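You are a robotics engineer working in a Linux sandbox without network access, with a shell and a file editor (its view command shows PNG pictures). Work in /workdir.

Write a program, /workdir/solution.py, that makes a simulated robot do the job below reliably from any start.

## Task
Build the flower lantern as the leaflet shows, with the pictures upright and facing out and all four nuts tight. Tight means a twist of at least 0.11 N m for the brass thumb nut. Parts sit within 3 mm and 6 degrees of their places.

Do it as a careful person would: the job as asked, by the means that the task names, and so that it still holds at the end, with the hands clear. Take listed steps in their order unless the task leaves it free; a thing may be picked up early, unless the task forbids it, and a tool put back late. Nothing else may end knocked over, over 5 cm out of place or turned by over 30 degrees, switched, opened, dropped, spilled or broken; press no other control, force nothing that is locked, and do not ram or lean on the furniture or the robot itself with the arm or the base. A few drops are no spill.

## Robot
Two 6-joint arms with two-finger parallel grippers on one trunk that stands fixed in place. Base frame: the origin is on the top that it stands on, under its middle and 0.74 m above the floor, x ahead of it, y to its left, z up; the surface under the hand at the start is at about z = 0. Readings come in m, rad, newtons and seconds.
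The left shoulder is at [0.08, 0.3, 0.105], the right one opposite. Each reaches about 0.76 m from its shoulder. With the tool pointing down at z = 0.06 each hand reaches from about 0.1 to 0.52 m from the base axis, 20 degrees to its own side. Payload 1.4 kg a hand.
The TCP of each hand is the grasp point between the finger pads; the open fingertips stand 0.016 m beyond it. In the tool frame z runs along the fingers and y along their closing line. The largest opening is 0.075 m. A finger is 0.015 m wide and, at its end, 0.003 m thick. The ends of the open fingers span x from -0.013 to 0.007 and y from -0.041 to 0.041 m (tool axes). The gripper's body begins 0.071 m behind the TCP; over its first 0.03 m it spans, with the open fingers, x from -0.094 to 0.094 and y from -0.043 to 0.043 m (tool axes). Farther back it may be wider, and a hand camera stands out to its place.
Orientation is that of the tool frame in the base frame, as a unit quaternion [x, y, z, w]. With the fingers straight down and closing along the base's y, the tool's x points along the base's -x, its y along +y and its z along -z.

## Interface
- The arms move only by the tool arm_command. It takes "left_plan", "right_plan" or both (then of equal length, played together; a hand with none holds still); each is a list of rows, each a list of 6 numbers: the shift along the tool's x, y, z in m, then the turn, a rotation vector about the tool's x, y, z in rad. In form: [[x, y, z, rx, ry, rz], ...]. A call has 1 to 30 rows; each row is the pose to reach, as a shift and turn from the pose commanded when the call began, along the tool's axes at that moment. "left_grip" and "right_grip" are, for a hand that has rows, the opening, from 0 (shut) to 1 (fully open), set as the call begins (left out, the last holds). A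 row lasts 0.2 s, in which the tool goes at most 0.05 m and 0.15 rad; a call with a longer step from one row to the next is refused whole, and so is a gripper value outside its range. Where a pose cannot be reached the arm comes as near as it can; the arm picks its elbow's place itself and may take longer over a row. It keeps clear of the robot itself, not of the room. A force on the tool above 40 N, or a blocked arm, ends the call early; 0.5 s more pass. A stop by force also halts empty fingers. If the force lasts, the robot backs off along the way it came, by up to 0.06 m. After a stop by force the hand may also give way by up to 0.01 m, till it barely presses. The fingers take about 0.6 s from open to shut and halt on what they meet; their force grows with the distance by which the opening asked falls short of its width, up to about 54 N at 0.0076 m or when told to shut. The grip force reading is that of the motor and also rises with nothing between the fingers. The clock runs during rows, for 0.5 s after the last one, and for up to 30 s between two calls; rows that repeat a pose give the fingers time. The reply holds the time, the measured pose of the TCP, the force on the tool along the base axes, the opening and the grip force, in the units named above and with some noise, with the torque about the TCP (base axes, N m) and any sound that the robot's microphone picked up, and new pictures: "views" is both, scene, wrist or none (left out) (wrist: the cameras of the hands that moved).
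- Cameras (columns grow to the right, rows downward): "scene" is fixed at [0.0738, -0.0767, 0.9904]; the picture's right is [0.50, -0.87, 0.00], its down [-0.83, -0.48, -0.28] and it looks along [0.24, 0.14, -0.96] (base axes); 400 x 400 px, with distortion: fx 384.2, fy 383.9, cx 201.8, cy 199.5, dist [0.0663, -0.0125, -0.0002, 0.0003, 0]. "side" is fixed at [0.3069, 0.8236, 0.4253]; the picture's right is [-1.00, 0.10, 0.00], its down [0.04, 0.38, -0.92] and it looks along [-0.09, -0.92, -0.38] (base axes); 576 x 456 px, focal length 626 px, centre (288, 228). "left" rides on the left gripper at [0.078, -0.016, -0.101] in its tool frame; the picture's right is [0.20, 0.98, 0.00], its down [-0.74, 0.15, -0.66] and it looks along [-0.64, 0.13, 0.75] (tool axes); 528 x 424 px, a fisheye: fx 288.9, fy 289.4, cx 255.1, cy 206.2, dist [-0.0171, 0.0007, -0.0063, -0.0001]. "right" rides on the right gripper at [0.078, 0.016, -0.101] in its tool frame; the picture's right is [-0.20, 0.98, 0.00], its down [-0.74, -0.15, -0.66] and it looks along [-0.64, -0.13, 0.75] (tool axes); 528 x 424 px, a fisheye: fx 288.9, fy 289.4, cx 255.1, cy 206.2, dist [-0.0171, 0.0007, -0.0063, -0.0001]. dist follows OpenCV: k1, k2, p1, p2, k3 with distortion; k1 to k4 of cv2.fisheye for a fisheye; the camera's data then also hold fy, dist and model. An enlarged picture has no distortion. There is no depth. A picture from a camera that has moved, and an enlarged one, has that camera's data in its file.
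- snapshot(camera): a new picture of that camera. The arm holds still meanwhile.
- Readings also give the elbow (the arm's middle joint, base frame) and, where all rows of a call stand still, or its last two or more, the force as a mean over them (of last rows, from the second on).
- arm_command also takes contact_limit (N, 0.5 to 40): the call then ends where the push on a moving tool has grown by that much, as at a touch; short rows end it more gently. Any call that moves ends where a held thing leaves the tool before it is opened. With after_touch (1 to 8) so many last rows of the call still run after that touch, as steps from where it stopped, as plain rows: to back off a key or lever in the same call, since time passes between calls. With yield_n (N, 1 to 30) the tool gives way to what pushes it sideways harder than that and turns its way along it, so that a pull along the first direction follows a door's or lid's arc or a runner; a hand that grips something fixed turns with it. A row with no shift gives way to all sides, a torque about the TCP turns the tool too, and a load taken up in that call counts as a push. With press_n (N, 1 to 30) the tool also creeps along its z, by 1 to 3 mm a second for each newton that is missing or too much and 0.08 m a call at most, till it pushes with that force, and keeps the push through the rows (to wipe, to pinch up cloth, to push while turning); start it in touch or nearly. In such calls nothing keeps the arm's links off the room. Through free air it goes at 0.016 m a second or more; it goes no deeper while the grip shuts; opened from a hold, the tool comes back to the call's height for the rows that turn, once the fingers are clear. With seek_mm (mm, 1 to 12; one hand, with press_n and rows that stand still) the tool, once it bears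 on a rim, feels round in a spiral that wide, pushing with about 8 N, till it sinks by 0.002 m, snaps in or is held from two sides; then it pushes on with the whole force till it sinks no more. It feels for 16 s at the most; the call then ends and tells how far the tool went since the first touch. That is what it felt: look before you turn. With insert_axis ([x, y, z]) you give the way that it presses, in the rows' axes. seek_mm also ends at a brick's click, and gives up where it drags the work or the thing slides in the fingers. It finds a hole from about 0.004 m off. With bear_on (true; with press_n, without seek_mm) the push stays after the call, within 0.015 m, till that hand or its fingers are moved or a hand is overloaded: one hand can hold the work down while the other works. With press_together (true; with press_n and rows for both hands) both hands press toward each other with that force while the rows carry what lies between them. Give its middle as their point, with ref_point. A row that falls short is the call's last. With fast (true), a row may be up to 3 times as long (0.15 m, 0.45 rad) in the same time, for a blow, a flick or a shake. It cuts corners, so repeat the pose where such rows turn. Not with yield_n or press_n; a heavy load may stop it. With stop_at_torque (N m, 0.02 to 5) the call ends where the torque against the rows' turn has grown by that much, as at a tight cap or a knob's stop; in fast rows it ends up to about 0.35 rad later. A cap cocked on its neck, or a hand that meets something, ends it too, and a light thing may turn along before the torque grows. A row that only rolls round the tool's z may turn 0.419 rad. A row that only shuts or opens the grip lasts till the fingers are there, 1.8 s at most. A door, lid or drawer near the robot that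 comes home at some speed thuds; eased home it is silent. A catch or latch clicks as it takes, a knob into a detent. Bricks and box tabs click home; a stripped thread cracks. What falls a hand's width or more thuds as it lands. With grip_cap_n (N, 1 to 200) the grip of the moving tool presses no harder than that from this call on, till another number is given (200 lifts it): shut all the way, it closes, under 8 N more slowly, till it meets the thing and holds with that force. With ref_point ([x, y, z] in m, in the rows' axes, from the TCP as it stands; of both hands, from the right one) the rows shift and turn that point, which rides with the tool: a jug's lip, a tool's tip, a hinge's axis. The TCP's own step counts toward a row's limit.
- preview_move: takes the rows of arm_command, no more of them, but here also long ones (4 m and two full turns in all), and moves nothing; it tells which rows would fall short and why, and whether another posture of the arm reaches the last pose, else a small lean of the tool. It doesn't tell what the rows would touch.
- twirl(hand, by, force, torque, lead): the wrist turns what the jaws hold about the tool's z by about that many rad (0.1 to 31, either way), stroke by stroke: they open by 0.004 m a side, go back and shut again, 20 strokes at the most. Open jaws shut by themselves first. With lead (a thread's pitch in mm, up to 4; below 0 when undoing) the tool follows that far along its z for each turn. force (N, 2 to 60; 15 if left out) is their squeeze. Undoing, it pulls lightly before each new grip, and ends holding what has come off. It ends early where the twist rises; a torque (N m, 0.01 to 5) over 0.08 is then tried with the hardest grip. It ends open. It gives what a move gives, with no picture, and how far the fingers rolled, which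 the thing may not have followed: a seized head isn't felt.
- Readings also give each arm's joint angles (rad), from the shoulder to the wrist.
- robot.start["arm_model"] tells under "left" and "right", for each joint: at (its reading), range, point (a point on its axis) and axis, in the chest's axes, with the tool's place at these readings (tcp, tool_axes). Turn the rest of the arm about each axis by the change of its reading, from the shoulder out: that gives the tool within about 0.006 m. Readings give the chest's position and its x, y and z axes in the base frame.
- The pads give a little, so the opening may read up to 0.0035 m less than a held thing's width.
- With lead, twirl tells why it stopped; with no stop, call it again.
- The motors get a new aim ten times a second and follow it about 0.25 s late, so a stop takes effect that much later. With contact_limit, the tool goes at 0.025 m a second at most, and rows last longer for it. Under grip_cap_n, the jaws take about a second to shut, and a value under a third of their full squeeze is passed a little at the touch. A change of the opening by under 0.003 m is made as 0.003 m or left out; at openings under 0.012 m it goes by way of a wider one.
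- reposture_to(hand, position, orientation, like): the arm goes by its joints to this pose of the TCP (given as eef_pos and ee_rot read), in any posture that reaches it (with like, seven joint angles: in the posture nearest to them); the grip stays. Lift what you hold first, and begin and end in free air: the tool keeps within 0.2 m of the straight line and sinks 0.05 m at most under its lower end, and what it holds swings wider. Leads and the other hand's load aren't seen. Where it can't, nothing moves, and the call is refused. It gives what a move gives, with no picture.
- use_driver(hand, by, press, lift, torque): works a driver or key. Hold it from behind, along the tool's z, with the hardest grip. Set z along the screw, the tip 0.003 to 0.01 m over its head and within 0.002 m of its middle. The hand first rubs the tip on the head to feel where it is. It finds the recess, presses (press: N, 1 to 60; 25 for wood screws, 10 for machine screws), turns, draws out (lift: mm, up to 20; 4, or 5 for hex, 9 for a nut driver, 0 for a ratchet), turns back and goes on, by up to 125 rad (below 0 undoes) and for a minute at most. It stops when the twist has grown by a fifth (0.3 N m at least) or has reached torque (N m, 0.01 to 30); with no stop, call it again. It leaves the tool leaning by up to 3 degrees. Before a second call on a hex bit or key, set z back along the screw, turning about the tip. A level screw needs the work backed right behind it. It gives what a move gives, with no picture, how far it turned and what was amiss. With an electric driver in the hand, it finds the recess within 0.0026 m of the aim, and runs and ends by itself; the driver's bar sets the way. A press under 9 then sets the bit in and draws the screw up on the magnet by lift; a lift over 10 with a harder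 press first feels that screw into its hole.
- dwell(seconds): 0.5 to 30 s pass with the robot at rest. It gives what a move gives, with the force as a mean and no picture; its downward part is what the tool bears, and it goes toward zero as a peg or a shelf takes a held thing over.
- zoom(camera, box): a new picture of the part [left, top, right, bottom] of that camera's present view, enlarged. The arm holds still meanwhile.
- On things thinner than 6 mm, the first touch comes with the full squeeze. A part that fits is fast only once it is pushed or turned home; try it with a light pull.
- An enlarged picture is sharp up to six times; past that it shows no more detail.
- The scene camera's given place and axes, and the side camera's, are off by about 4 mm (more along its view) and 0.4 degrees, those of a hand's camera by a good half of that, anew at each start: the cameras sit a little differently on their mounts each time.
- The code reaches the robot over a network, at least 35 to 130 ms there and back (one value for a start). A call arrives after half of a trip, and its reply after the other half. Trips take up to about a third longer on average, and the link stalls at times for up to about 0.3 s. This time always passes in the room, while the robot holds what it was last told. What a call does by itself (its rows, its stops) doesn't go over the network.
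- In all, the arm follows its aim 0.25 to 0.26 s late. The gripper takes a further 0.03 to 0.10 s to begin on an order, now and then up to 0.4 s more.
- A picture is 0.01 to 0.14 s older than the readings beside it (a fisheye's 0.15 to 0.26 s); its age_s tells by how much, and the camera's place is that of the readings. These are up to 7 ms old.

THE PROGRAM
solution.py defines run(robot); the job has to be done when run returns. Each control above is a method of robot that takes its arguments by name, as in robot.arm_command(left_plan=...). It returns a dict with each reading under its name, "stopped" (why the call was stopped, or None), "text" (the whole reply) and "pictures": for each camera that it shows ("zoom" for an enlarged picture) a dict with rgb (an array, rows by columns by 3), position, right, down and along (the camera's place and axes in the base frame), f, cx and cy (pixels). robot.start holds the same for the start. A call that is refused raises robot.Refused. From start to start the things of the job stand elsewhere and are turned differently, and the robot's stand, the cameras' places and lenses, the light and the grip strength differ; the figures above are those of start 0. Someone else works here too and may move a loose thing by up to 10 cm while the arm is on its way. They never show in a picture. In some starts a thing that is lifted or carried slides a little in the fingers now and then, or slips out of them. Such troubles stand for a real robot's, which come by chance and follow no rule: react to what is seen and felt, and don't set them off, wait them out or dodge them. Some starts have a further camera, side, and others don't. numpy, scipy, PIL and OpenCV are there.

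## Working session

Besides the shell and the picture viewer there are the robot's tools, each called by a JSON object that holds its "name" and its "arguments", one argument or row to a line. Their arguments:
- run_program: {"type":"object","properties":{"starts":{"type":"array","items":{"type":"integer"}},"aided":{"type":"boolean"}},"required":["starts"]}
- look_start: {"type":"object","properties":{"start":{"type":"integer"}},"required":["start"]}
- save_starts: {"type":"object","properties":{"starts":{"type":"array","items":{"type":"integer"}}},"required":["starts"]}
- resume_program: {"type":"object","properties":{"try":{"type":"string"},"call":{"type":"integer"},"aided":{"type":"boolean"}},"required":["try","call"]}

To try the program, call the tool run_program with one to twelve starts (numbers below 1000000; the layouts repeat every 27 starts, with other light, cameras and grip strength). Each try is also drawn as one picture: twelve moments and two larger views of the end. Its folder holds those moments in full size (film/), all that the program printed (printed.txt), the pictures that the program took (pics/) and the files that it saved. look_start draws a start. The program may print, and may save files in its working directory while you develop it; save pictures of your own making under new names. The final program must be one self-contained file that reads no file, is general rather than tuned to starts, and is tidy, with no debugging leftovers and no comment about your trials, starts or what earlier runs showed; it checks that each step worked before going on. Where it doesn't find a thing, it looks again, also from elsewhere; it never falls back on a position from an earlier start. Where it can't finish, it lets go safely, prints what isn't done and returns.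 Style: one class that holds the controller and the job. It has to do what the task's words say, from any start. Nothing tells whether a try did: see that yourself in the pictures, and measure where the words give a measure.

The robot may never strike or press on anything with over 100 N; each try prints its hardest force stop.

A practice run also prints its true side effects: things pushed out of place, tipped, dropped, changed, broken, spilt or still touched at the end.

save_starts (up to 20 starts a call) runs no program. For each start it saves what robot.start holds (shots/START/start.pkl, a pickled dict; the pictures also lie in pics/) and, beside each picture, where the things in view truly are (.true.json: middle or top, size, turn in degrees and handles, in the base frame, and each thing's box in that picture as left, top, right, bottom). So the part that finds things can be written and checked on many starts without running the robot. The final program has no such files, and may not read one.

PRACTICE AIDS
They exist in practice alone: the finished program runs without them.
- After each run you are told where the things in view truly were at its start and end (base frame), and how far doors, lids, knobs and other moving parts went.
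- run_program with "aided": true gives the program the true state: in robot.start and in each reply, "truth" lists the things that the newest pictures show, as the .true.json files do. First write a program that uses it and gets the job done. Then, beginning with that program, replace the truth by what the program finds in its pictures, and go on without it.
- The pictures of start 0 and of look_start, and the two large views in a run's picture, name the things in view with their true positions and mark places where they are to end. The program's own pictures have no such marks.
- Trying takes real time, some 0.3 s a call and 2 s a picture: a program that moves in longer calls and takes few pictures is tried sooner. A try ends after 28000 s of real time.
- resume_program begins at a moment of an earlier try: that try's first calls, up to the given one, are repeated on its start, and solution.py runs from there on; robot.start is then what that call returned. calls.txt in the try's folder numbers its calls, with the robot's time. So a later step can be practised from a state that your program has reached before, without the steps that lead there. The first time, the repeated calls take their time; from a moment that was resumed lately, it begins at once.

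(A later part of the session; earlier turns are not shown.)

```bash
cd /workdir/dev && cat p2_see.py p3_look.py
```

```text
    # ------------------------------------------------------------------ cameras

    @staticmethod
    def make_view(camera, picture):
        u, _, vt = np.linalg.svd(np.array([picture["right"], picture["down"], picture["along"]], float).T)
        read = pose(picture["position"], u @ vt)
        rgb = cv2.GaussianBlur(np.asarray(picture["rgb"], np.float32), (0, 0), 0.8)
        return Record(camera=camera, rgb=rgb, read=read, pose=read, model=picture.get("model"),
                      dist=picture.get("dist"), f=np.array([picture["f"], picture.get("fy", picture["f"])]),
                      c=np.array([picture["cx"], picture["cy"]]) - 0.5, size=np.array(rgb.shape[1::-1]),
                      fields={}, hand=[])

    @staticmethod
    def project(view, points):
        p = (np.asarray(points, float) - view.pose[:3, 3]) @ view.pose[:3, :3]
        if view.model == "fisheye":
            angle = np.arctan2(np.linalg.norm(p[..., :2], axis=-1), p[..., 2])[..., None]
            return unit(p[..., :2]) * angle * (1 + view.dist[0] * angle ** 2) * view.f + view.c
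        flat = p[..., :2] / np.maximum(p[..., 2:], 1e-4)
        if view.model:
            flat = flat * (1 + view.dist[0] * np.minimum((flat ** 2).sum(-1, keepdims=True), 1))
        return flat * view.f + view.c

    @staticmethod
    def rays(view, pixels):
        """The directions, in the camera's axes, of pixels of an enlarged picture."""
        flat = (np.asarray(pixels, float) - view.c) / view.f
        return unit(np.concatenate([flat, np.ones_like(flat[..., :1])], -1))

    def on_level(self, view, pixels, z):
        rays = self.rays(view, pixels) @ view.pose[:3, :3].T
        return view.pose[:3, 3] + rays * (z - view.pose[2, 3]) / np.minimum(rays[..., 2:], -1e-3)

    @staticmethod
    def sample(image, pixels):
        pixels = np.asarray(pixels, np.float32)
        return cv2.remap(image, pixels if pixels.ndim == 3 else pixels[None], None, cv2.INTER_LINEAR,
                         borderMode=cv2.BORDER_REPLICATE)

    @staticmethod
    def is_green(rgb):
        r, g, b = np.moveaxis(rgb + 4, -1, 0)
        return (g > 1.2 * r) & (g > 1.02 * b) & (b > 0.85 * r)

    # ------------------------------------------------------------------ a camera's place, from the mat's grid

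    def grid_points(self, view):
        """Rays to points on the grid's lines, and for each the mat's axis that its line crosses."""
        green = self.is_green(cv2.GaussianBlur(view.rgb, (0, 0), 1.0))
        green = cv2.erode(green.astype(np.uint8), np.ones((5, 5), np.uint8), borderValue=0)
        rows, columns = np.nonzero(green[::6, ::6])
        pixels, axes = [np.zeros((0, 2))], [np.zeros(0, int)]
        seen = place(inverse(self.mat), self.on_level(view, np.c_[columns, rows] * 6, MAT_TOP))[:, :2]
        seen = seen[(abs(seen) < MAT_HALF + 0.03).all(1)]
        if len(seen) > 30 and np.ptp(seen, axis=0).min() > 0.01:
            grey, step = np.log(view.rgb.sum(-1) + 20), 0.4 * MM
            for axis in (0, 1):
                def pixel(a, b):
                    return self.project(view, self.mat[:3, 3] + a[..., None] * self.mat[:3, axis]
                                        + b[..., None] * self.mat[:3, 1 - axis]).astype(np.float32)
                across = np.arange(seen[:, axis].min(), seen[:, axis].max(), step)
                along = np.arange(seen[:, 1 - axis].min(), seen[:, 1 - axis].max(), MM)
                flat = pixel(*np.meshgrid(across, along))
                free = cv2.erode(cv2.remap(green, flat, None, cv2.INTER_NEAREST), np.ones((7, 11), np.uint8),
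                                 borderValue=0)[::4] > 0
                level = cv2.blur(self.sample(grey, flat), (1, 7))[::4]
                level = ndimage.gaussian_filter1d(level, 1.3, axis=1)
                left, right = level - np.roll(level, 4, 1), level - np.roll(level, -4, 1)
                ridge = left + right
                i, j = np.nonzero((free & (np.minimum(left, right) > 0.012)
                                   & (ridge == cv2.dilate(ridge, np.ones((1, 41), np.uint8))))[:, 1:-1])
                a, b, c = ridge[i, j], ridge[i, j + 1], ridge[i, j + 2]
                pixels.append(pixel(across[j + 1] + 0.5 * step * (a - c) / np.minimum(a - 2 * b + c, -1e-6), along[::4][i]))
                axes.append(np.full(len(i), axis))
        return self.rays(view, np.concatenate(pixels)), np.concatenate(axes)

    def grid_misfit(self, camera, rays, axes):
        """How far each grid point lies from its line, the change of that with the camera's pose, and its range."""
        directions, across = rays @ camera[:3, :3].T, self.mat[:3, :3].T[axes]
        reach = directions * (camera[2, 3] - MAT_TOP) / np.maximum(-directions[:, 2:], 1e-3)
        coordinate = ((camera[:3, 3] + reach - self.mat[:3, 3]) * across).sum(1) + axes * PITCH / 2
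        index = np.floor(coordinate / PITCH)
        odd = np.where(axes == 0, np.isin(index, ODD_LINES[0]), np.isin(index, ODD_LINES[1]))
        slope = across - np.outer((directions * across).sum(1) / np.minimum(directions[:, 2], -1e-3), Z)
        return (coordinate - (index + 0.5) * PITCH + (odd - 0.5) * 0.48 * MM, np.c_[slope, np.cross(reach, slope)],
                np.linalg.norm(reach, axis=1) * np.linalg.norm(slope, axis=1))

    def fit_grid(self, view, prior):
        """The camera's pose that puts the grid points on the lines, with its information matrix; or None."""
        rays, axes = self.grid_points(view)
        if min(np.sum(axes == 0), np.sum(axes == 1)) < 8 or len(axes) < 40:
            return None
        some = self.rng.permutation(len(axes))[:240]
        count = int(np.clip(2e7 * np.trace(prior[3:, 3:]) - 200, 1, 12000))
        steps = self.rng.normal(size=(count, 6)) @ np.linalg.cholesky(prior).T
        steps[0] = 0
        turned = Rotation.from_rotvec(steps[:, 3:]).as_matrix().transpose(0, 2, 1)
        directions = (rays[some] @ view.pose[:3, :3].T @ turned @ self.mat[:3, :3]).astype(np.float32)
        phase = (directions[:, np.arange(len(some)), axes[some]] / np.maximum(-directions[..., 2], 0.05)
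                 * (view.pose[2, 3] + steps[:, 2:3] - MAT_TOP).astype(np.float32) * np.float32(2 * np.pi / PITCH))
        member = np.eye(2)[axes[some]]
        order = np.argsort(-np.hypot(np.cos(phase) @ member, np.sin(phase) @ member).sum(1))
        best, hold = None, np.linalg.inv(prior) / 25
        for step in steps[order[:4]]:
            camera = nudge(view.pose, step)
            wave = np.exp(2j * np.pi * self.grid_misfit(camera, rays, axes)[0] / PITCH) @ np.eye(2)[axes]
            camera[:3, 3] -= self.mat[:3, :2] @ np.angle(wave) * PITCH / (2 * np.pi)
            for width in np.array([3, 2, 1.5, 1, 0.7, 0.5, 0.4, 0.3, 0.3]) * MM:
                misfit, slope, distance = self.grid_misfit(camera, rays, axes)
                noise = np.hypot(0.25 * distance / view.f[0], 0.05 * MM)
                weight = (1 + (misfit / np.maximum(width, 2 * noise)) ** 2) ** -2 / noise ** 2
                information = slope.T @ (slope * weight[:, None])
                camera = nudge(camera, -np.linalg.solve(information + hold, slope.T @ (weight * misfit)))
            share = np.mean(abs(misfit) < np.minimum(3 * noise, 1.2 * MM))
            if share > 0.6 and (best is None or share > best.share):
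                best = Record(pose=camera, information=information / 4, share=share)
        if best:
            lines = np.round((best.pose[:3, 3] - view.pose[:3, 3]) @ self.mat[:3, :2] / PITCH)
            best.pose[:3, 3] -= self.mat[:3, :2] @ lines * PITCH
        return best

    # ------------------------------------------------------------------ a part's place, from its edges

    @staticmethod
    def hidden(eye, points, blockers):
        """Which points lie behind or in one of the blockers: each a pose, the planes of a solid and a margin."""
        covered = np.zeros(len(points), bool)
        for at, planes, margin in blockers:
            normals = planes[:, :3] @ at[:3, :3].T
            start = normals @ (eye - at[:3, 3]) + planes[:, 3] - margin
            rate = (points - eye) @ normals.T + 1e-12
            cut = -start / rate
            enter, leave = np.where(rate < 0, cut, 0).max(1), np.where(rate > 0, cut, 9).min(1)
            covered |= (enter < leave) & (leave > 0) & (enter < 1 - 2.5 * MM / np.linalg.norm(points - eye, axis=1))
        return covered

    def outline(self, view, edges, at, blockers=None):
        """A shape's edge samples in a view: which show, their pixels, normals and motion with the pose."""
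        eye, axes = view.pose[:3, 3], at[:3, :3].T
        points, along, face_a, face_b = place(at, edges[:, :3]), *(edges[:, i:i + 3] @ axes for i in (3, 6, 9))
        sight = eye - points
        sees_a, sees_b = [(unit(sight) * face).sum(1) for face in (face_a, face_b)]
        is_barrel, outward = ~edges[:, 6:9].any(1), unit(np.cross(along, sight))
        sign = np.where(is_barrel, edges[:, 11], np.sign((outward * (face_a + face_b)).sum(1)))
        bulge = np.where((~is_barrel & (np.minimum(sees_a, sees_b) > 0))[:, None], unit(face_a + face_b), outward * sign[:, None])
        points = points + edges[:, 12:] * (bulge - (face_a + face_b) * ~is_barrel[:, None])
        pixels = self.project(view, points)
        local = (points - eye) @ view.pose[:3, :3]
        depth = np.maximum(local[:, 2], 1e-3)
        shift = (view.pose[:3, :2].T - (local[:, :2] / depth[:, None])[..., None] * view.pose[:3, 2]) * (view.f[0] / depth)[:, None, None]
        tangent = (shift @ along[..., None])[..., 0]
        scale = view.f[0] / depth
        shows = ((is_barrel | (np.maximum(sees_a, sees_b) > 0.1)) & (depth > 0.02) & (np.linalg.norm(tangent, axis=1) > 0.25 * scale)
                 & (pixels > 3).all(1) & (pixels < view.size - 4).all(1))
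        if blockers and shows.any():
            shows[shows] = ~self.hidden(eye, points[shows], blockers)
        return Record(shows=shows, points=points, pixels=pixels, normals=unit(tangent[:, ::-1] * [1, -1]), scale=scale,
                      motion=np.concatenate([shift, np.cross((points - at[:3, 3])[:, None], shift)], -1))

    @staticmethod
    def edge_field(view, blur):
        """Thin edges as vectors of twice their direction, blurred so that a clear edge still peaks at about 1."""
        if 0 not in view.fields:
            dx, dy = [cv2.Sobel(view.rgb, cv2.CV_32F, i, 1 - i) / 8 for i in (1, 0)]
            tensor = cv2.GaussianBlur(np.dstack([(dx * dx - dy * dy).sum(-1), (2 * dx * dy).sum(-1)]), (0, 0), 0.8)
            size = np.sqrt(np.hypot(tensor[..., 0], tensor[..., 1])) + 1e-6
            angle = 0.5 * np.arctan2(tensor[..., 1], tensor[..., 0])
            here = np.dstack(np.meshgrid(*[np.arange(n, dtype=np.float32) for n in view.size]))
            across = np.dstack([np.cos(angle), np.sin(angle)])
            crest = np.all([size >= cv2.remap(size, here + s * across, None, cv2.INTER_LINEAR) for s in (1, -1)], axis=0)
            view.grain = float(np.median(size))
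            floor = 3.5 * view.grain + 0.008 * view.rgb.sum(-1)
            view.fields[0] = tensor * (crest / (size ** 2 + floor ** 2))[..., None]
        if blur not in view.fields:
            field = cv2.GaussianBlur(view.fields[0], (0, 0), blur) * 2.5 * blur
            view.fields[blur] = field / np.maximum(np.hypot(field[..., :1], field[..., 1:]), 1)
        return view.fields[blur]

    def search(self, views, edges, at, prior, blockers):
        """The pose within the prior whose edges meet the most edges in the pictures, by annealed sampling."""
        root, seen = np.linalg.cholesky(prior), []
        for view, blocking in zip(views, blockers):
            trace = self.outline(view, edges, at, blocking)
            some = self.rng.permutation(np.flatnonzero(trace.shows))[:220]
            if len(some) > 5:
                (nx, ny), motion = trace.normals[some].T, trace.motion[some] @ root
                seen.append((view, trace.pixels[some], motion, np.c_[nx * nx - ny * ny, 2 * nx * ny].astype(np.float32),
                             np.sqrt((motion ** 2).sum((1, 2)).mean())))
        if not seen:
            return at
        kept, width, widest = np.zeros((1, 6)), 1.3, max(entry[4] for entry in seen)
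        while True:
            count = 1500 if len(kept) == 1 else 500
            draws = np.r_[kept, kept[self.rng.integers(len(kept), size=count)] + width * self.rng.normal(size=(count, 6))]
            score = 0
            for view, pixels, motion, double, extent in seen:
                field = self.edge_field(view, min((1.2, 2.0, 3.5, 6.0), key=lambda b: abs(b - 0.25 * width * extent)))
                moved = pixels + (draws @ motion.reshape(-1, 6).T).reshape(len(draws), -1, 2)
                score = score + np.maximum((self.sample(field, moved) * double).sum(-1), 0).sum(1)
            score = score / sum(len(entry[1]) for entry in seen) - 0.004 * (draws ** 2).sum(1)
            kept, width = draws[np.argsort(-score)[:25]], width * 0.55
            if width * widest < 1.0:
                return nudge(at, root @ kept[0])

    def match(self, view, trace, reach):
        """For the samples that show: the offset in pixels to the nearest clear edge, and how clear it is."""
        self.edge_field(view, 0)
        pixels, normals = trace.pixels[trace.shows], trace.normals[trace.shows]
        offsets = np.arange(-reach - 2, reach + 2.1, 0.5)
        track = pixels[:, None] + offsets[:, None] * normals[:, None]
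        rows = [self.sample(view.rgb, track + s * normals[:, None, ::-1] * [1, -1]) for s in (-1.5, 0, 1.5)]
        profile = sum(rows) / 3
        across = np.linalg.norm(profile[:, 3:] - profile[:, :-3], axis=-1) / 1.5
        along = np.linalg.norm(rows[0] - rows[2], axis=-1)[:, 2:-1] / 3
        floor = 2.5 * view.grain + 0.005 * profile.sum(-1)[:, 2:-1]
        clear = (across ** 2 / (across ** 2 + floor ** 2) * (across > 1.5 * along))[:, 1:-1]
        a, b, c = across[:, :-2], across[:, 1:-1], across[:, 2:]
        where = offsets[2:-3] + 0.25 + 0.25 * (a - c) / np.minimum(a - 2 * b + c, -1e-6)
        peak = (b >= a) & (b > c) & (b > 0.25 * b.max(1, keepdims=True))
        pick = np.arange(len(b)), np.argmax(peak * clear * np.exp(-0.5 * np.minimum((where / reach) ** 2, 50)), axis=1)
        return np.clip(where[pick], -20, 20), (peak * clear)[pick]

    def fit(self, thing, views, mean, prior):
        """Fits a thing's edges in the pictures, within a prior round a pose: its pose and the share of edges that were met."""
        def blockers(at):
            return [others + [(at, planes, -0.8 * MM) for planes in thing.shape.solids] + view.hand for view in views]

        edges, others, hold = thing.shape.edges, self.blockers(thing), np.linalg.inv(prior)
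        at = self.search(views, edges, mean, prior, blockers(mean))
        showing = [self.outline(view, edges, at, blocking).shows for view, blocking in zip(views, blockers(at))]
        for reach in (4.0, 3.0, 2.5, 2.0, 2.0, 2.0):
            information, pull, met = hold.copy(), hold @ gap(at, mean), [np.zeros(0)]
            for view, shows in zip(views, showing):
                trace = self.outline(view, edges, at)
                trace.shows &= shows
                if trace.shows.any():
                    offset, clear = self.match(view, trace, reach)
                    noise = np.hypot(0.35, 0.08 * MM * trace.scale[trace.shows])
                    weight = clear ** 2 / (1 + (offset / (0.75 * reach * noise)) ** 2) ** 2 / (2 * noise) ** 2
                    slope = (trace.normals[trace.shows, None] @ trace.motion[trace.shows])[:, 0]
                    information += slope.T @ (slope * weight[:, None])
                    pull += slope.T @ (weight * offset)
                    met.append((clear > 0.4) & (abs(offset) < 0.4 + 1.6 * noise))
            at = nudge(at, np.linalg.solve(information, pull))
        met = np.concatenate(met)
        return Record(pose=at, count=len(met), share=met.sum() / max(len(met), 12))

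    # ------------------------------------------------------------------ looking

    def zoom(self, lens, points):
        """An enlarged picture that shows some points, as far as the camera sees them; or None."""
        pixels = self.project(lens, points)
        low, high = np.clip(pixels.min(0) - 4, 0, lens.size), np.clip(pixels.max(0) + 4, 0, lens.size)
        if (high - low).min() < 6:
            return None
        side = np.clip((high - low).max(), lens.size.max() / 6, 330)
        corner = np.clip((low + high - side) / 2, 0.5, lens.size - side - 0.5)
        reply = self.robot.zoom(camera=lens.camera, box=[*corner.tolist(), *(corner + side).tolist()])
        return self.make_view(lens.camera, reply["pictures"]["zoom"])

    def look(self, arm, *subjects):
        """Pictures from a hand's camera: a wide one that places it on the grid, and one of each set of points."""
        time.sleep(0.25)
        lens = arm.lens
        lens.pose = self.eye(arm)
        spots = place(self.mat, MAT_SPOTS)
        pixels = self.project(lens, spots)
        spots = spots[((pixels > [60, 0]) & (pixels < lens.size - [60, 100])).all(1)]
        spots = spots[~self.hidden(lens.pose[:3, 3], spots, self.blockers() + self.hand_blockers(arm))]
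        spots = spots[np.argsort(np.linalg.norm(spots - lens.pose[:3, 3], axis=1))[:120]]
        wide = self.zoom(lens, spots) if len(spots) > 5 else None
        views = [view for view in [wide] + [self.zoom(lens, points) for points in subjects] if view]
        if not views:
            return []
        arm.looks += 1
        arm.mount = nudge(arm.mount, gap(arm.mount, inverse(arm.read) @ views[0].read) / arm.looks)
        self.set_reading(arm, views[0].read @ inverse(arm.mount))
        if wide:
            wide.pose, prior = self.eye(arm), self.eye_cov(arm) + spread(0.1 * MM, 0.03 * DEG)
            fit = self.fit_grid(wide, prior)
            if fit:
                self.anchor(arm, wide, fit, prior)
        for view in views:
            view.pose, view.hand = self.eye(arm), self.hand_blockers(arm)
        return views

    def anchor(self, arm, view, fit, prior):
        """Settles which lines of the grid a camera sees, and learns from that where it is.

        Where the arm's model leaves a doubt, the green has to end at the mat's outline.
        """
        def outline_met(at):
            view.pose = at
            inside, outside, beyond = [place(self.mat, [MAT_EDGES[:, :3] + MAT_EDGES[:, 6:9] * out * MM]) for out in (-5, 5, 15)]
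            return np.sum(self.paint(view, green, inside) * self.paint(view, ~green, outside)
                          - self.paint(view, green, outside) - self.paint(view, green, beyond))

        poses = [pose(self.mat[:3, :2] @ cells * PITCH) @ fit.pose for cells in itertools.product(range(-4, 5), repeat=2)]
        steps, green = np.array([gap(view.pose, at) for at in poses]), self.is_green(view.rgb)
        misses = (steps @ inverse(prior + inverse(fit.information + np.eye(6))) * steps).sum(1)
        best, second = np.argsort(misses)[:2]
        if misses[second] < 4 * misses[best] + 60:
            scores = np.array([outline_met(at) for at in poses]) - 0.1 * misses
            second, best = np.argsort(scores)[-2:]
            if scores[best] < scores[second] + 6:
                return
        if misses[best] > 25:
            arm.cov[PLAY, PLAY] += np.eye(6) * (0.3 * DEG) ** 2
        self.learn(arm, poses[best], fit.information)
        arm.anchors, arm.green = arm.anchors + 1, np.median(view.rgb[green], axis=0)

    def blockers(self, *skip):
        """The solids of the things, which may hide something from a camera."""
        held = {id(arm.held): self.held_pose(arm) for arm in self.arms.values() if arm.held}
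        return [(held.get(id(thing), thing.pose), planes, 0.5 * MM) for thing in self.things
                if thing.state != "lost" and not any(thing is other for other in skip) for planes in thing.shape.solids]

    def hand_blockers(self, arm):
        return [(self.tool(arm), planes, 1.5 * MM) for planes in gripper_shape(arm.side, round(arm.opening / MM)).solids[:5]]

    def vantages(self, arm, points, weights):
        """Poses from which a hand's camera looks at some points, and for each which of them it shows well."""
        count, radial = 1500, points - FOOT * [1, arm.side, 1]
        pick = self.rng.choice(len(points), size=count, p=weights / weights.sum())
        tools = leaning([0, 0, 0], np.arctan2(radial[pick, 1], radial[pick, 0]) + self.rng.normal(0, 0.9, count),
                        self.rng.uniform(-0.1, 0.6, count)) @ spin(0, self.rng.uniform(-0.25, 0.25, count))
        tools[:, :3, 3] = points[pick] - np.einsum("nij,nj->ni", tools[:, :3, :3], arm.mount[:3, 3] + np.outer(
            self.rng.uniform(0.17, 0.4, count), unit(np.array([-0.33, 0, 0.94]))))
        cloud, tools = self.obstacles(), tools[self.slack(self.aim(arm, tools)) > 0.07]
        clear = (tool for tool in tools if self.hand_clearance(arm, tool[None], cloud) > 0.025)
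        tools, shown = np.array(list(itertools.islice(clear, 150))), []
        for arm.lens.pose in tools @ arm.mount if len(tools) else []:
            pixels, sight = self.project(arm.lens, points), arm.lens.pose[:3, 3] - points
            shown.append(((pixels > [105, 10]) & (pixels < [415, 215])).all(1) * np.clip(
                (0.55 - np.linalg.norm(sight, axis=1)) / 0.15, 0, 1) * (unit(sight)[:, 2] > 0.45))
        return tools, np.reshape(shown, (len(tools), len(points)))

    def scan(self, arm, tool, shown):
        """Takes a hand to a vantage and keeps its picture of the table for the search for parts."""
        self.travel(arm, tool, None if arm.held else FULL_OPENING)
        spots = place(self.mat, TABLE_SPOTS)
        anchors, views = arm.anchors, self.look(arm, np.r_[spots[shown > 0], spots[shown > 0] + 0.09 * Z])
        if views and (arm.anchors > anchors or anchors >= ANCHORS):
            self.keep(views[-1], arm.green)
            self.unseen *= 1 - 0.6 * shown * ~self.hidden(self.eye(arm)[:3, 3], spots + 0.01 * Z, self.blockers())

    def calibrate(self, arm):
        """Learns an arm's errors from views of the mat out of postures that differ widely."""
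        on_mat = (abs(TABLE_SPOTS[:, :2]) < MAT_HALF - 0.02).all(1)
        tools, shown = self.vantages(arm, place(self.mat, TABLE_SPOTS), 1.0 * on_mat)
        angles, grid, novelty = self.aim(arm, tools), np.minimum(shown @ on_mat / 70, 1) ** 2, np.full(len(tools), 2.0)
        for _ in range(2 * ANCHORS):
            novelty *= self.slack(self.aim(arm, tools)) > 0.02
            index = np.argmax(grid * novelty * np.sqrt(shown @ (self.unseen * (on_mat + 0.3))))
            self.scan(arm, tools[index], shown[index])
            if arm.anchors >= ANCHORS:
                return
            novelty = np.minimum(novelty, np.linalg.norm((angles - angles[index]) * [2, 1, 1, 2, 2, 1], axis=1))
        raise Trouble(f"the {arm.name} camera cannot be placed on the mat's grid")

    def explore(self):
        """Looks where the table has been seen the least, with the hand that sees the most of that."""
        options = []
        for arm in self.arms.values():
            tools, shown = self.vantages(arm, place(self.mat, TABLE_SPOTS), self.unseen)
            gains = shown @ self.unseen * (2 if arm is self.working else 1)
            options += [(gains[i], arm.name, tools[i], shown[i]) for i in np.argsort(gains)[-1:]]
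        _, name, tool, shown = max(options, key=lambda option: option[0])
        known = self.arms[name].anchors >= ANCHORS
        self.call_up(self.arms[name])
        if known:
            self.scan(self.arms[name], tool, shown)

    def rise(self, arm):
        """Lifts a hand straight out of whatever it is among, and what it holds over the lantern's rods."""
        at = self.tool(arm)
        height = MAT_TOP + ROD_TOP + 0.008 - self.held_pose(arm)[2, 3] if arm.held else min(0.03, 0.17 - at[2, 3])
        lifted = self.reachable(arm, [pose(Z * max(height, 0.0) * share) @ at for share in (1, 0.95, 0.9, 0.7, 0.4, 0)])
        high = leaning([*at[:2, 3], max(0.23, lifted[2, 3])], np.arctan2(-at[1, 0], -at[0, 0]), 27 * DEG)
        way = np.r_[line(at, lifted, 0.01), line(lifted, high, 0.03)]
        self.follow(arm, np.clip(self.aim(arm, way) + arm.bias, Q_MIN, Q_MAX), hold=0)
```

```bash
cd /workdir/dev && cat p4_plan.py
```

```text
    # ------------------------------------------------------------------ planning

    def loose(self, kind):
        return [thing for thing in self.things if thing.kind == kind and thing.state == "loose"]

    def placed(self, kind=None):
        return [thing for thing in self.things if thing.state == "placed" and kind in (None, thing.kind)]

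    def free_seats(self, kind):
        """Where the missing parts of a kind belong, in the frame of the lantern's base."""
        top = POCKET_FLOOR + POST_H
        first = dict(candle=pose(Z * RECESS_FLOOR), post=pose([SPAN / 2, SPAN / 2, POCKET_FLOOR]),
                     panel=pose([0, -SPAN / 2, PLATE]), frame=pose(Z * top),
                     nut=pose([SPAN / 2, SPAN / 2, top + FRAME_T]), roof=pose(Z * (top + FRAME_T - LIP_H)))[kind]
        return np.array([seat for seat in spin(2, np.arange(COUNTS[kind]) * np.pi / 2) @ first
                         if all(np.linalg.norm((seat - part.seat)[:3, 3]) > 0.01 for part in self.placed(kind))])

    def free_spots(self, thing):
        """Some places for setting a thing down: the roomiest on the mat, and the one where it is."""
        spots = place(self.mat, MAT_SPOTS[(abs(MAT_SPOTS[:, :2]) < MAT_HALF - 0.025).all(1)])
        room = np.minimum(KDTree(self.obstacles([thing])[:, :2]).query(spots[:, :2])[0], 0.07)
        picks = [np.r_[thing.pose[:2, 3], self.floor(thing.pose[:3, 3])]]
        for spot in spots[np.argsort(0.05 * spots[:, 0] - room)][:np.sum(room > 0.03)]:
            if len(picks) < 20 and np.linalg.norm(spot - picks, axis=1).min() > 0.035:
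                picks.append(spot)
        return np.array([pose(spot) for spot in picks])

    @staticmethod
    def above(arm, tools, height, lean=2.0):
        """Poses over some others, the fingertips straight up, the hand leaning outward as the wrist needs it."""
        tips = tools[..., :3, 3] + tools[..., :3, 2] * FINGER_END
        outward = unit((tips - FOOT * [1, arm.side, 1]) * [1, 1, 0])
        leans = Rotation.from_rotvec(np.cross(outward, Z).reshape(-1, 3) * lean * height).as_matrix()
        raised = tools.copy()
        raised[..., :3, :3] = leans.reshape(*tips.shape, 3) @ tools[..., :3, :3]
        raised[..., :3, 3] = tips + Z * height - raised[..., :3, 2] * FINGER_END
        return raised

    def reachable(self, arm, tools):
        """The first of some poses that an arm reaches with ease, or else the one that it reaches best."""
        return tools[np.argmax(np.minimum(self.slack(self.aim(arm, np.array(tools))), 0.02))]

    def strain(self, arm, tools, rise=0.0, drop=0.0):
        """A cost for coming down to poses, empty or with a part: low where the joints are well within their ranges."""
        q = self.aim(arm, np.array([tools, self.above(arm, pose(Z * drop) @ tools, rise)]))
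        slack = self.slack(q).min(0)
        return np.where(slack > 0.025, 0.06 / (abs(slack) + 0.02) + 0.25 * abs(q[0, ..., 5]) + 0.4 * (not arm.anchors), np.inf)

    def crowding(self, arm, tool, top, cloud, width):
        """A cost for how near an open hand comes to things between two poses."""
        room = self.hand_clearance(arm, np.r_[[tool], line(tool, top, 0.012)], cloud, width)
        return max(0.0, 0.006 / room - 0.75) if room > 0.002 else np.inf

    def plan(self, thing, starts, ends, drop, grasps, costs, start_costs=0.0, end_costs=0.0):
        """The best way to bring a thing from one of some like poses to one of some others; or None."""
        how, options = HANDLING[thing.kind], []
        for arm in self.arms.values():
            take = self.strain(arm, starts @ grasps[:, None], how.rise) + start_costs
            give = self.strain(arm, ends @ grasps[:, None], drop=drop) + end_costs
            total = costs[:, None, None] + take[:, :, None] + give[:, None]
            options += [(total[g, s, e], arm.name, g, s, e) for g, s, e in np.argwhere(np.isfinite(total))]
        cloud, best = self.obstacles([thing]), None

        @functools.lru_cache(maxsize=None)
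        def crowding(name, g, index, giving):
            arm, tool = self.arms[name], (ends if giving else starts)[index] @ grasps[g]
            if giving:
                return self.crowding(arm, tool, pose(Z * drop) @ tool, cloud, how.width + ROOM)
            return self.crowding(arm, tool, self.above(arm, tool, how.rise), cloud, how.gape)

        for cost, name, g, s, e in sorted(options):
            if best and cost >= best.cost:
                break
            for index, giving in ((s, False), (e, True)):
                cost += crowding(name, g, index, giving) if np.isfinite(cost) else 0
            if cost < (best.cost if best else np.inf):
                best = Record(cost=cost, thing=thing, arm=self.arms[name], grasp=grasps[g], start=starts[s], end=ends[e])
        return best

    def plan_upright(self, thing, goals, drop):
        """The best way to bring a thing that stands upright to one of some poses; or None."""
        how = HANDLING[thing.kind]
        ends = (goals[:, None] @ how.turns).reshape(-1, 4, 4)
        starts = thing.pose @ how.turns
        plan = self.plan(thing, starts, ends, drop, how.grasps, how.costs)
        if thing.kind == "nut" and (not plan or plan.cost > 3.5):
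            askew = [pose(Z * (NUT_MIDDLE + MM), X * angle * DEG) @ pose(-Z * NUT_MIDDLE) for angle in (0, 7, -7, 14, -14)]
            plan = self.plan(thing, np.concatenate([starts @ tilt for tilt in askew]), ends, drop, how.grasps, how.costs,
                             np.repeat([0, 0.7, 0.7, 1.6, 1.6], len(starts)))
        return plan

    def plan_seating(self, thing):
        return self.plan_upright(thing, self.base.pose @ self.free_seats(thing.kind), HANDLING[thing.kind].drop)

    def plan_seating_held(self, arm):
        """The best seat for the part that a hand holds, as it now lies in the fingers; or None."""
        how, cloud = HANDLING[arm.held.kind], self.obstacles()
        ends = (self.base.pose @ self.free_seats(arm.held.kind)[:, None] @ how.turns).reshape(-1, 4, 4)
        tools = ends @ inverse(arm.in_hand)
        costs = self.strain(arm, tools, drop=how.drop - 0.004)
        for i in np.flatnonzero(np.isfinite(costs)):
            costs[i] += self.crowding(arm, tools[i], pose(Z * how.drop) @ tools[i], cloud, how.width + ROOM)
        return Record(cost=costs.min(), thing=arm.held, arm=arm, end=ends[costs.argmin()]) if np.isfinite(costs.min()) else None

    def plan_tipping(self, nut):
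        """The best way to tip a nut a quarter turn toward upright, or else to lay it where that can be done; or None.

        The hand leans one way as it takes the nut and the other way as it lets go; the nut falls the last degrees.
        """
        def grasps(tilt, leans):
            return inverse(resting("nut", tilt)) @ np.array([
                grasp((0.0025 * (lean < -20), 0), heading * DEG, lean * DEG, 0.002) for heading, lean in leans])

        how, cloud = HANDLING["nut"], self.obstacles([nut])
        tipping, plain = [(0, -32), (180, 47)], list(itertools.product((0, 180), range(-20, 35, 10)))
        tilt = np.pi if tilt_of(nut.pose) > 135 * DEG else np.pi / 2
        floor = pose([*place(nut.pose, Z * NUT_MIDDLE)[:2], self.floor(nut.pose[:3, 3])])
        headings = how.turns if tilt == np.pi else spin(2, [np.arctan2(nut.pose[1, 2], nut.pose[0, 2])])
        starts, spots = floor @ headings @ resting("nut", tilt), (self.free_spots(nut)[:, None] @ how.turns).reshape(-1, 4, 4)
        next_time = np.full(len(spots), np.inf)
        for arm, held in itertools.product(self.arms.values(), grasps(np.pi / 2, tipping)):
            tools = spots @ resting("nut", np.pi / 2) @ held
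            costs = self.strain(arm, tools, how.rise)
            for i in np.flatnonzero(costs < np.minimum(next_time, 2)):
                if self.clearance([(gripper_shape(arm.side, 40), tools[i:i + 1])], cloud, floor=False) > 0.012:
                    next_time[i] = costs[i]
        return (self.plan(nut, starts, pose(Z * 0.002) @ spots @ resting("nut", tilt - 79 * DEG), 0.03, grasps(tilt, tipping),
                          np.zeros(2), end_costs=next_time if tilt == np.pi else 0.0)
                or self.plan(nut, starts, spots @ resting("nut", tilt), 0.03, grasps(tilt, plain), np.zeros(len(plain)),
                             end_costs=next_time))

    def plan_steering(self, part):
        """How best to move the lantern, by a part of it, so that it suits the next part; or None.

        For a panel it is turned till its empty sides can be reached; from any other part it is drawn away.
        """
        middle, turning = self.base.pose[:3, 3], part.kind == "panel"
        shifts = np.array(list(itertools.product(*[np.arange(-12, 13) * 0.005] * 2, [0])))
        cloud = place(inverse(self.base.pose), self.obstacles([self.base, *self.placed()]))[:, :2]
        room = KDTree(cloud).query(shifts[:, :2], p=2 if turning else np.inf)[0] - BASE * (0.71 if turning else 0.5)
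        centres = place(level(self.base.pose), shifts)
        room = np.minimum(room, (MAT_HALF - 0.07 - abs(place(inverse(self.mat), centres)[:, :2])).min(1))
        others = np.array([thing.pose[:3, 3] for thing in (self.loose("nut") if turning else []) + [part]])
        apart = np.minimum(np.linalg.norm(centres[:, None] - others, axis=2), 0.15).min(1)
        centre = centres[np.argmax(np.minimum(room, 0.008) + 0.3 * apart - 0.04 * np.linalg.norm(shifts, axis=1) - 0.03 * centres[:, 0])]
        half = 20 * turning
        bases = pose(centre) @ spin(2, np.arange(-half, half + 1) * 10 * DEG) @ pose(-middle) @ self.base.pose
        costs = 0.02 * abs(np.arange(-half, half + 1))
        if turning:
            how = HANDLING["panel"]
            tools = bases[:, None, None] @ self.free_seats("panel")[:, None] @ how.grasps
            seating = np.min([(self.strain(arm, tools, drop=how.drop) + self.strain(arm, part.pose @ how.grasps, how.rise)
                               + how.costs).min(2) for arm in self.arms.values()], axis=0)
            costs = costs + np.minimum(seating, seating.min() + 4).sum(1)
        best = None
        for handle, arm in itertools.product(self.placed("frame") or self.placed("panel") or self.placed("post"), self.arms.values()):
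            how, cloud = HANDLING[handle.kind], self.obstacles([handle])
            grasps = (how.turns[:, None] @ how.grasps).reshape(-1, 4, 4)
            strain = self.strain(arm, bases[:, None] @ handle.on_base @ grasps, how.rise)
            strain[half] = np.maximum(strain[half], self.strain(arm, handle.pose @ grasps, how.rise))
            worst = np.r_[np.maximum.accumulate(strain[half::-1])[:0:-1], np.maximum.accumulate(strain[half:])]
            total = costs[:, None] + 0.4 * (worst + np.tile(how.costs, len(how.turns))) + 1.5 * (not arm.anchors)
            for g in np.argsort(total.min(0)):
                end, tool = np.argmin(total[:, g]), handle.pose @ grasps[g]
                if total[end, g] >= (best.cost if best else np.inf):
                    break
                cost = total[end, g] + self.crowding(arm, tool, self.above(arm, tool, how.rise), cloud, how.gape)
                if cost < (best.cost if best else np.inf):
                    best = Record(cost=cost, thing=handle, arm=arm, grasp=grasps[g], start=handle.pose,
                                  bases=bases[np.linspace(half, end, abs(end - half) + 1).round().astype(int)])
        return best

    def plan_stroke(self, arm, axis):
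        """The clockwise turn of the tool round a nut on its rod that runs it down the fastest; or None.

        Its rows are spaced so that no joint moves fast enough to take the fingers off the nut's axis.
        """
        radial, best = axis - FOOT * [1, arm.side, 1], None
        headings = np.arctan2(radial[1], radial[0]) + np.arange(120, -121, -2.5) * DEG
        for lean in range(0, 34, 3):
            tools = pose(axis) @ spin(2, headings) @ grasp((0, 0), 0, lean * DEG, 0.0045)
            q = self.aim(arm, tools)
            lengths = (abs(np.gradient(q, axis=0)) / STROKE_STEPS).max(1)
            runs, count = ndimage.label((self.slack(q) > 0.035) & (lengths < 0.3))
            for inside in (np.flatnonzero(runs == run + 1) for run in range(count)):
                angle, reached = headings[inside[0]] - headings[inside[-1]], np.cumsum(lengths[inside])
                pace = angle / (reached[-1] + 6)
                if angle > 60 * DEG and (not best or pace > best.pace):
                    rows = np.searchsorted(reached, np.linspace(reached[0], reached[-1], int(reached[-1]) + 2))
                    best = Record(arm=arm, pace=pace, angle=angle, tools=tools[inside[rows]])
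        return best
```

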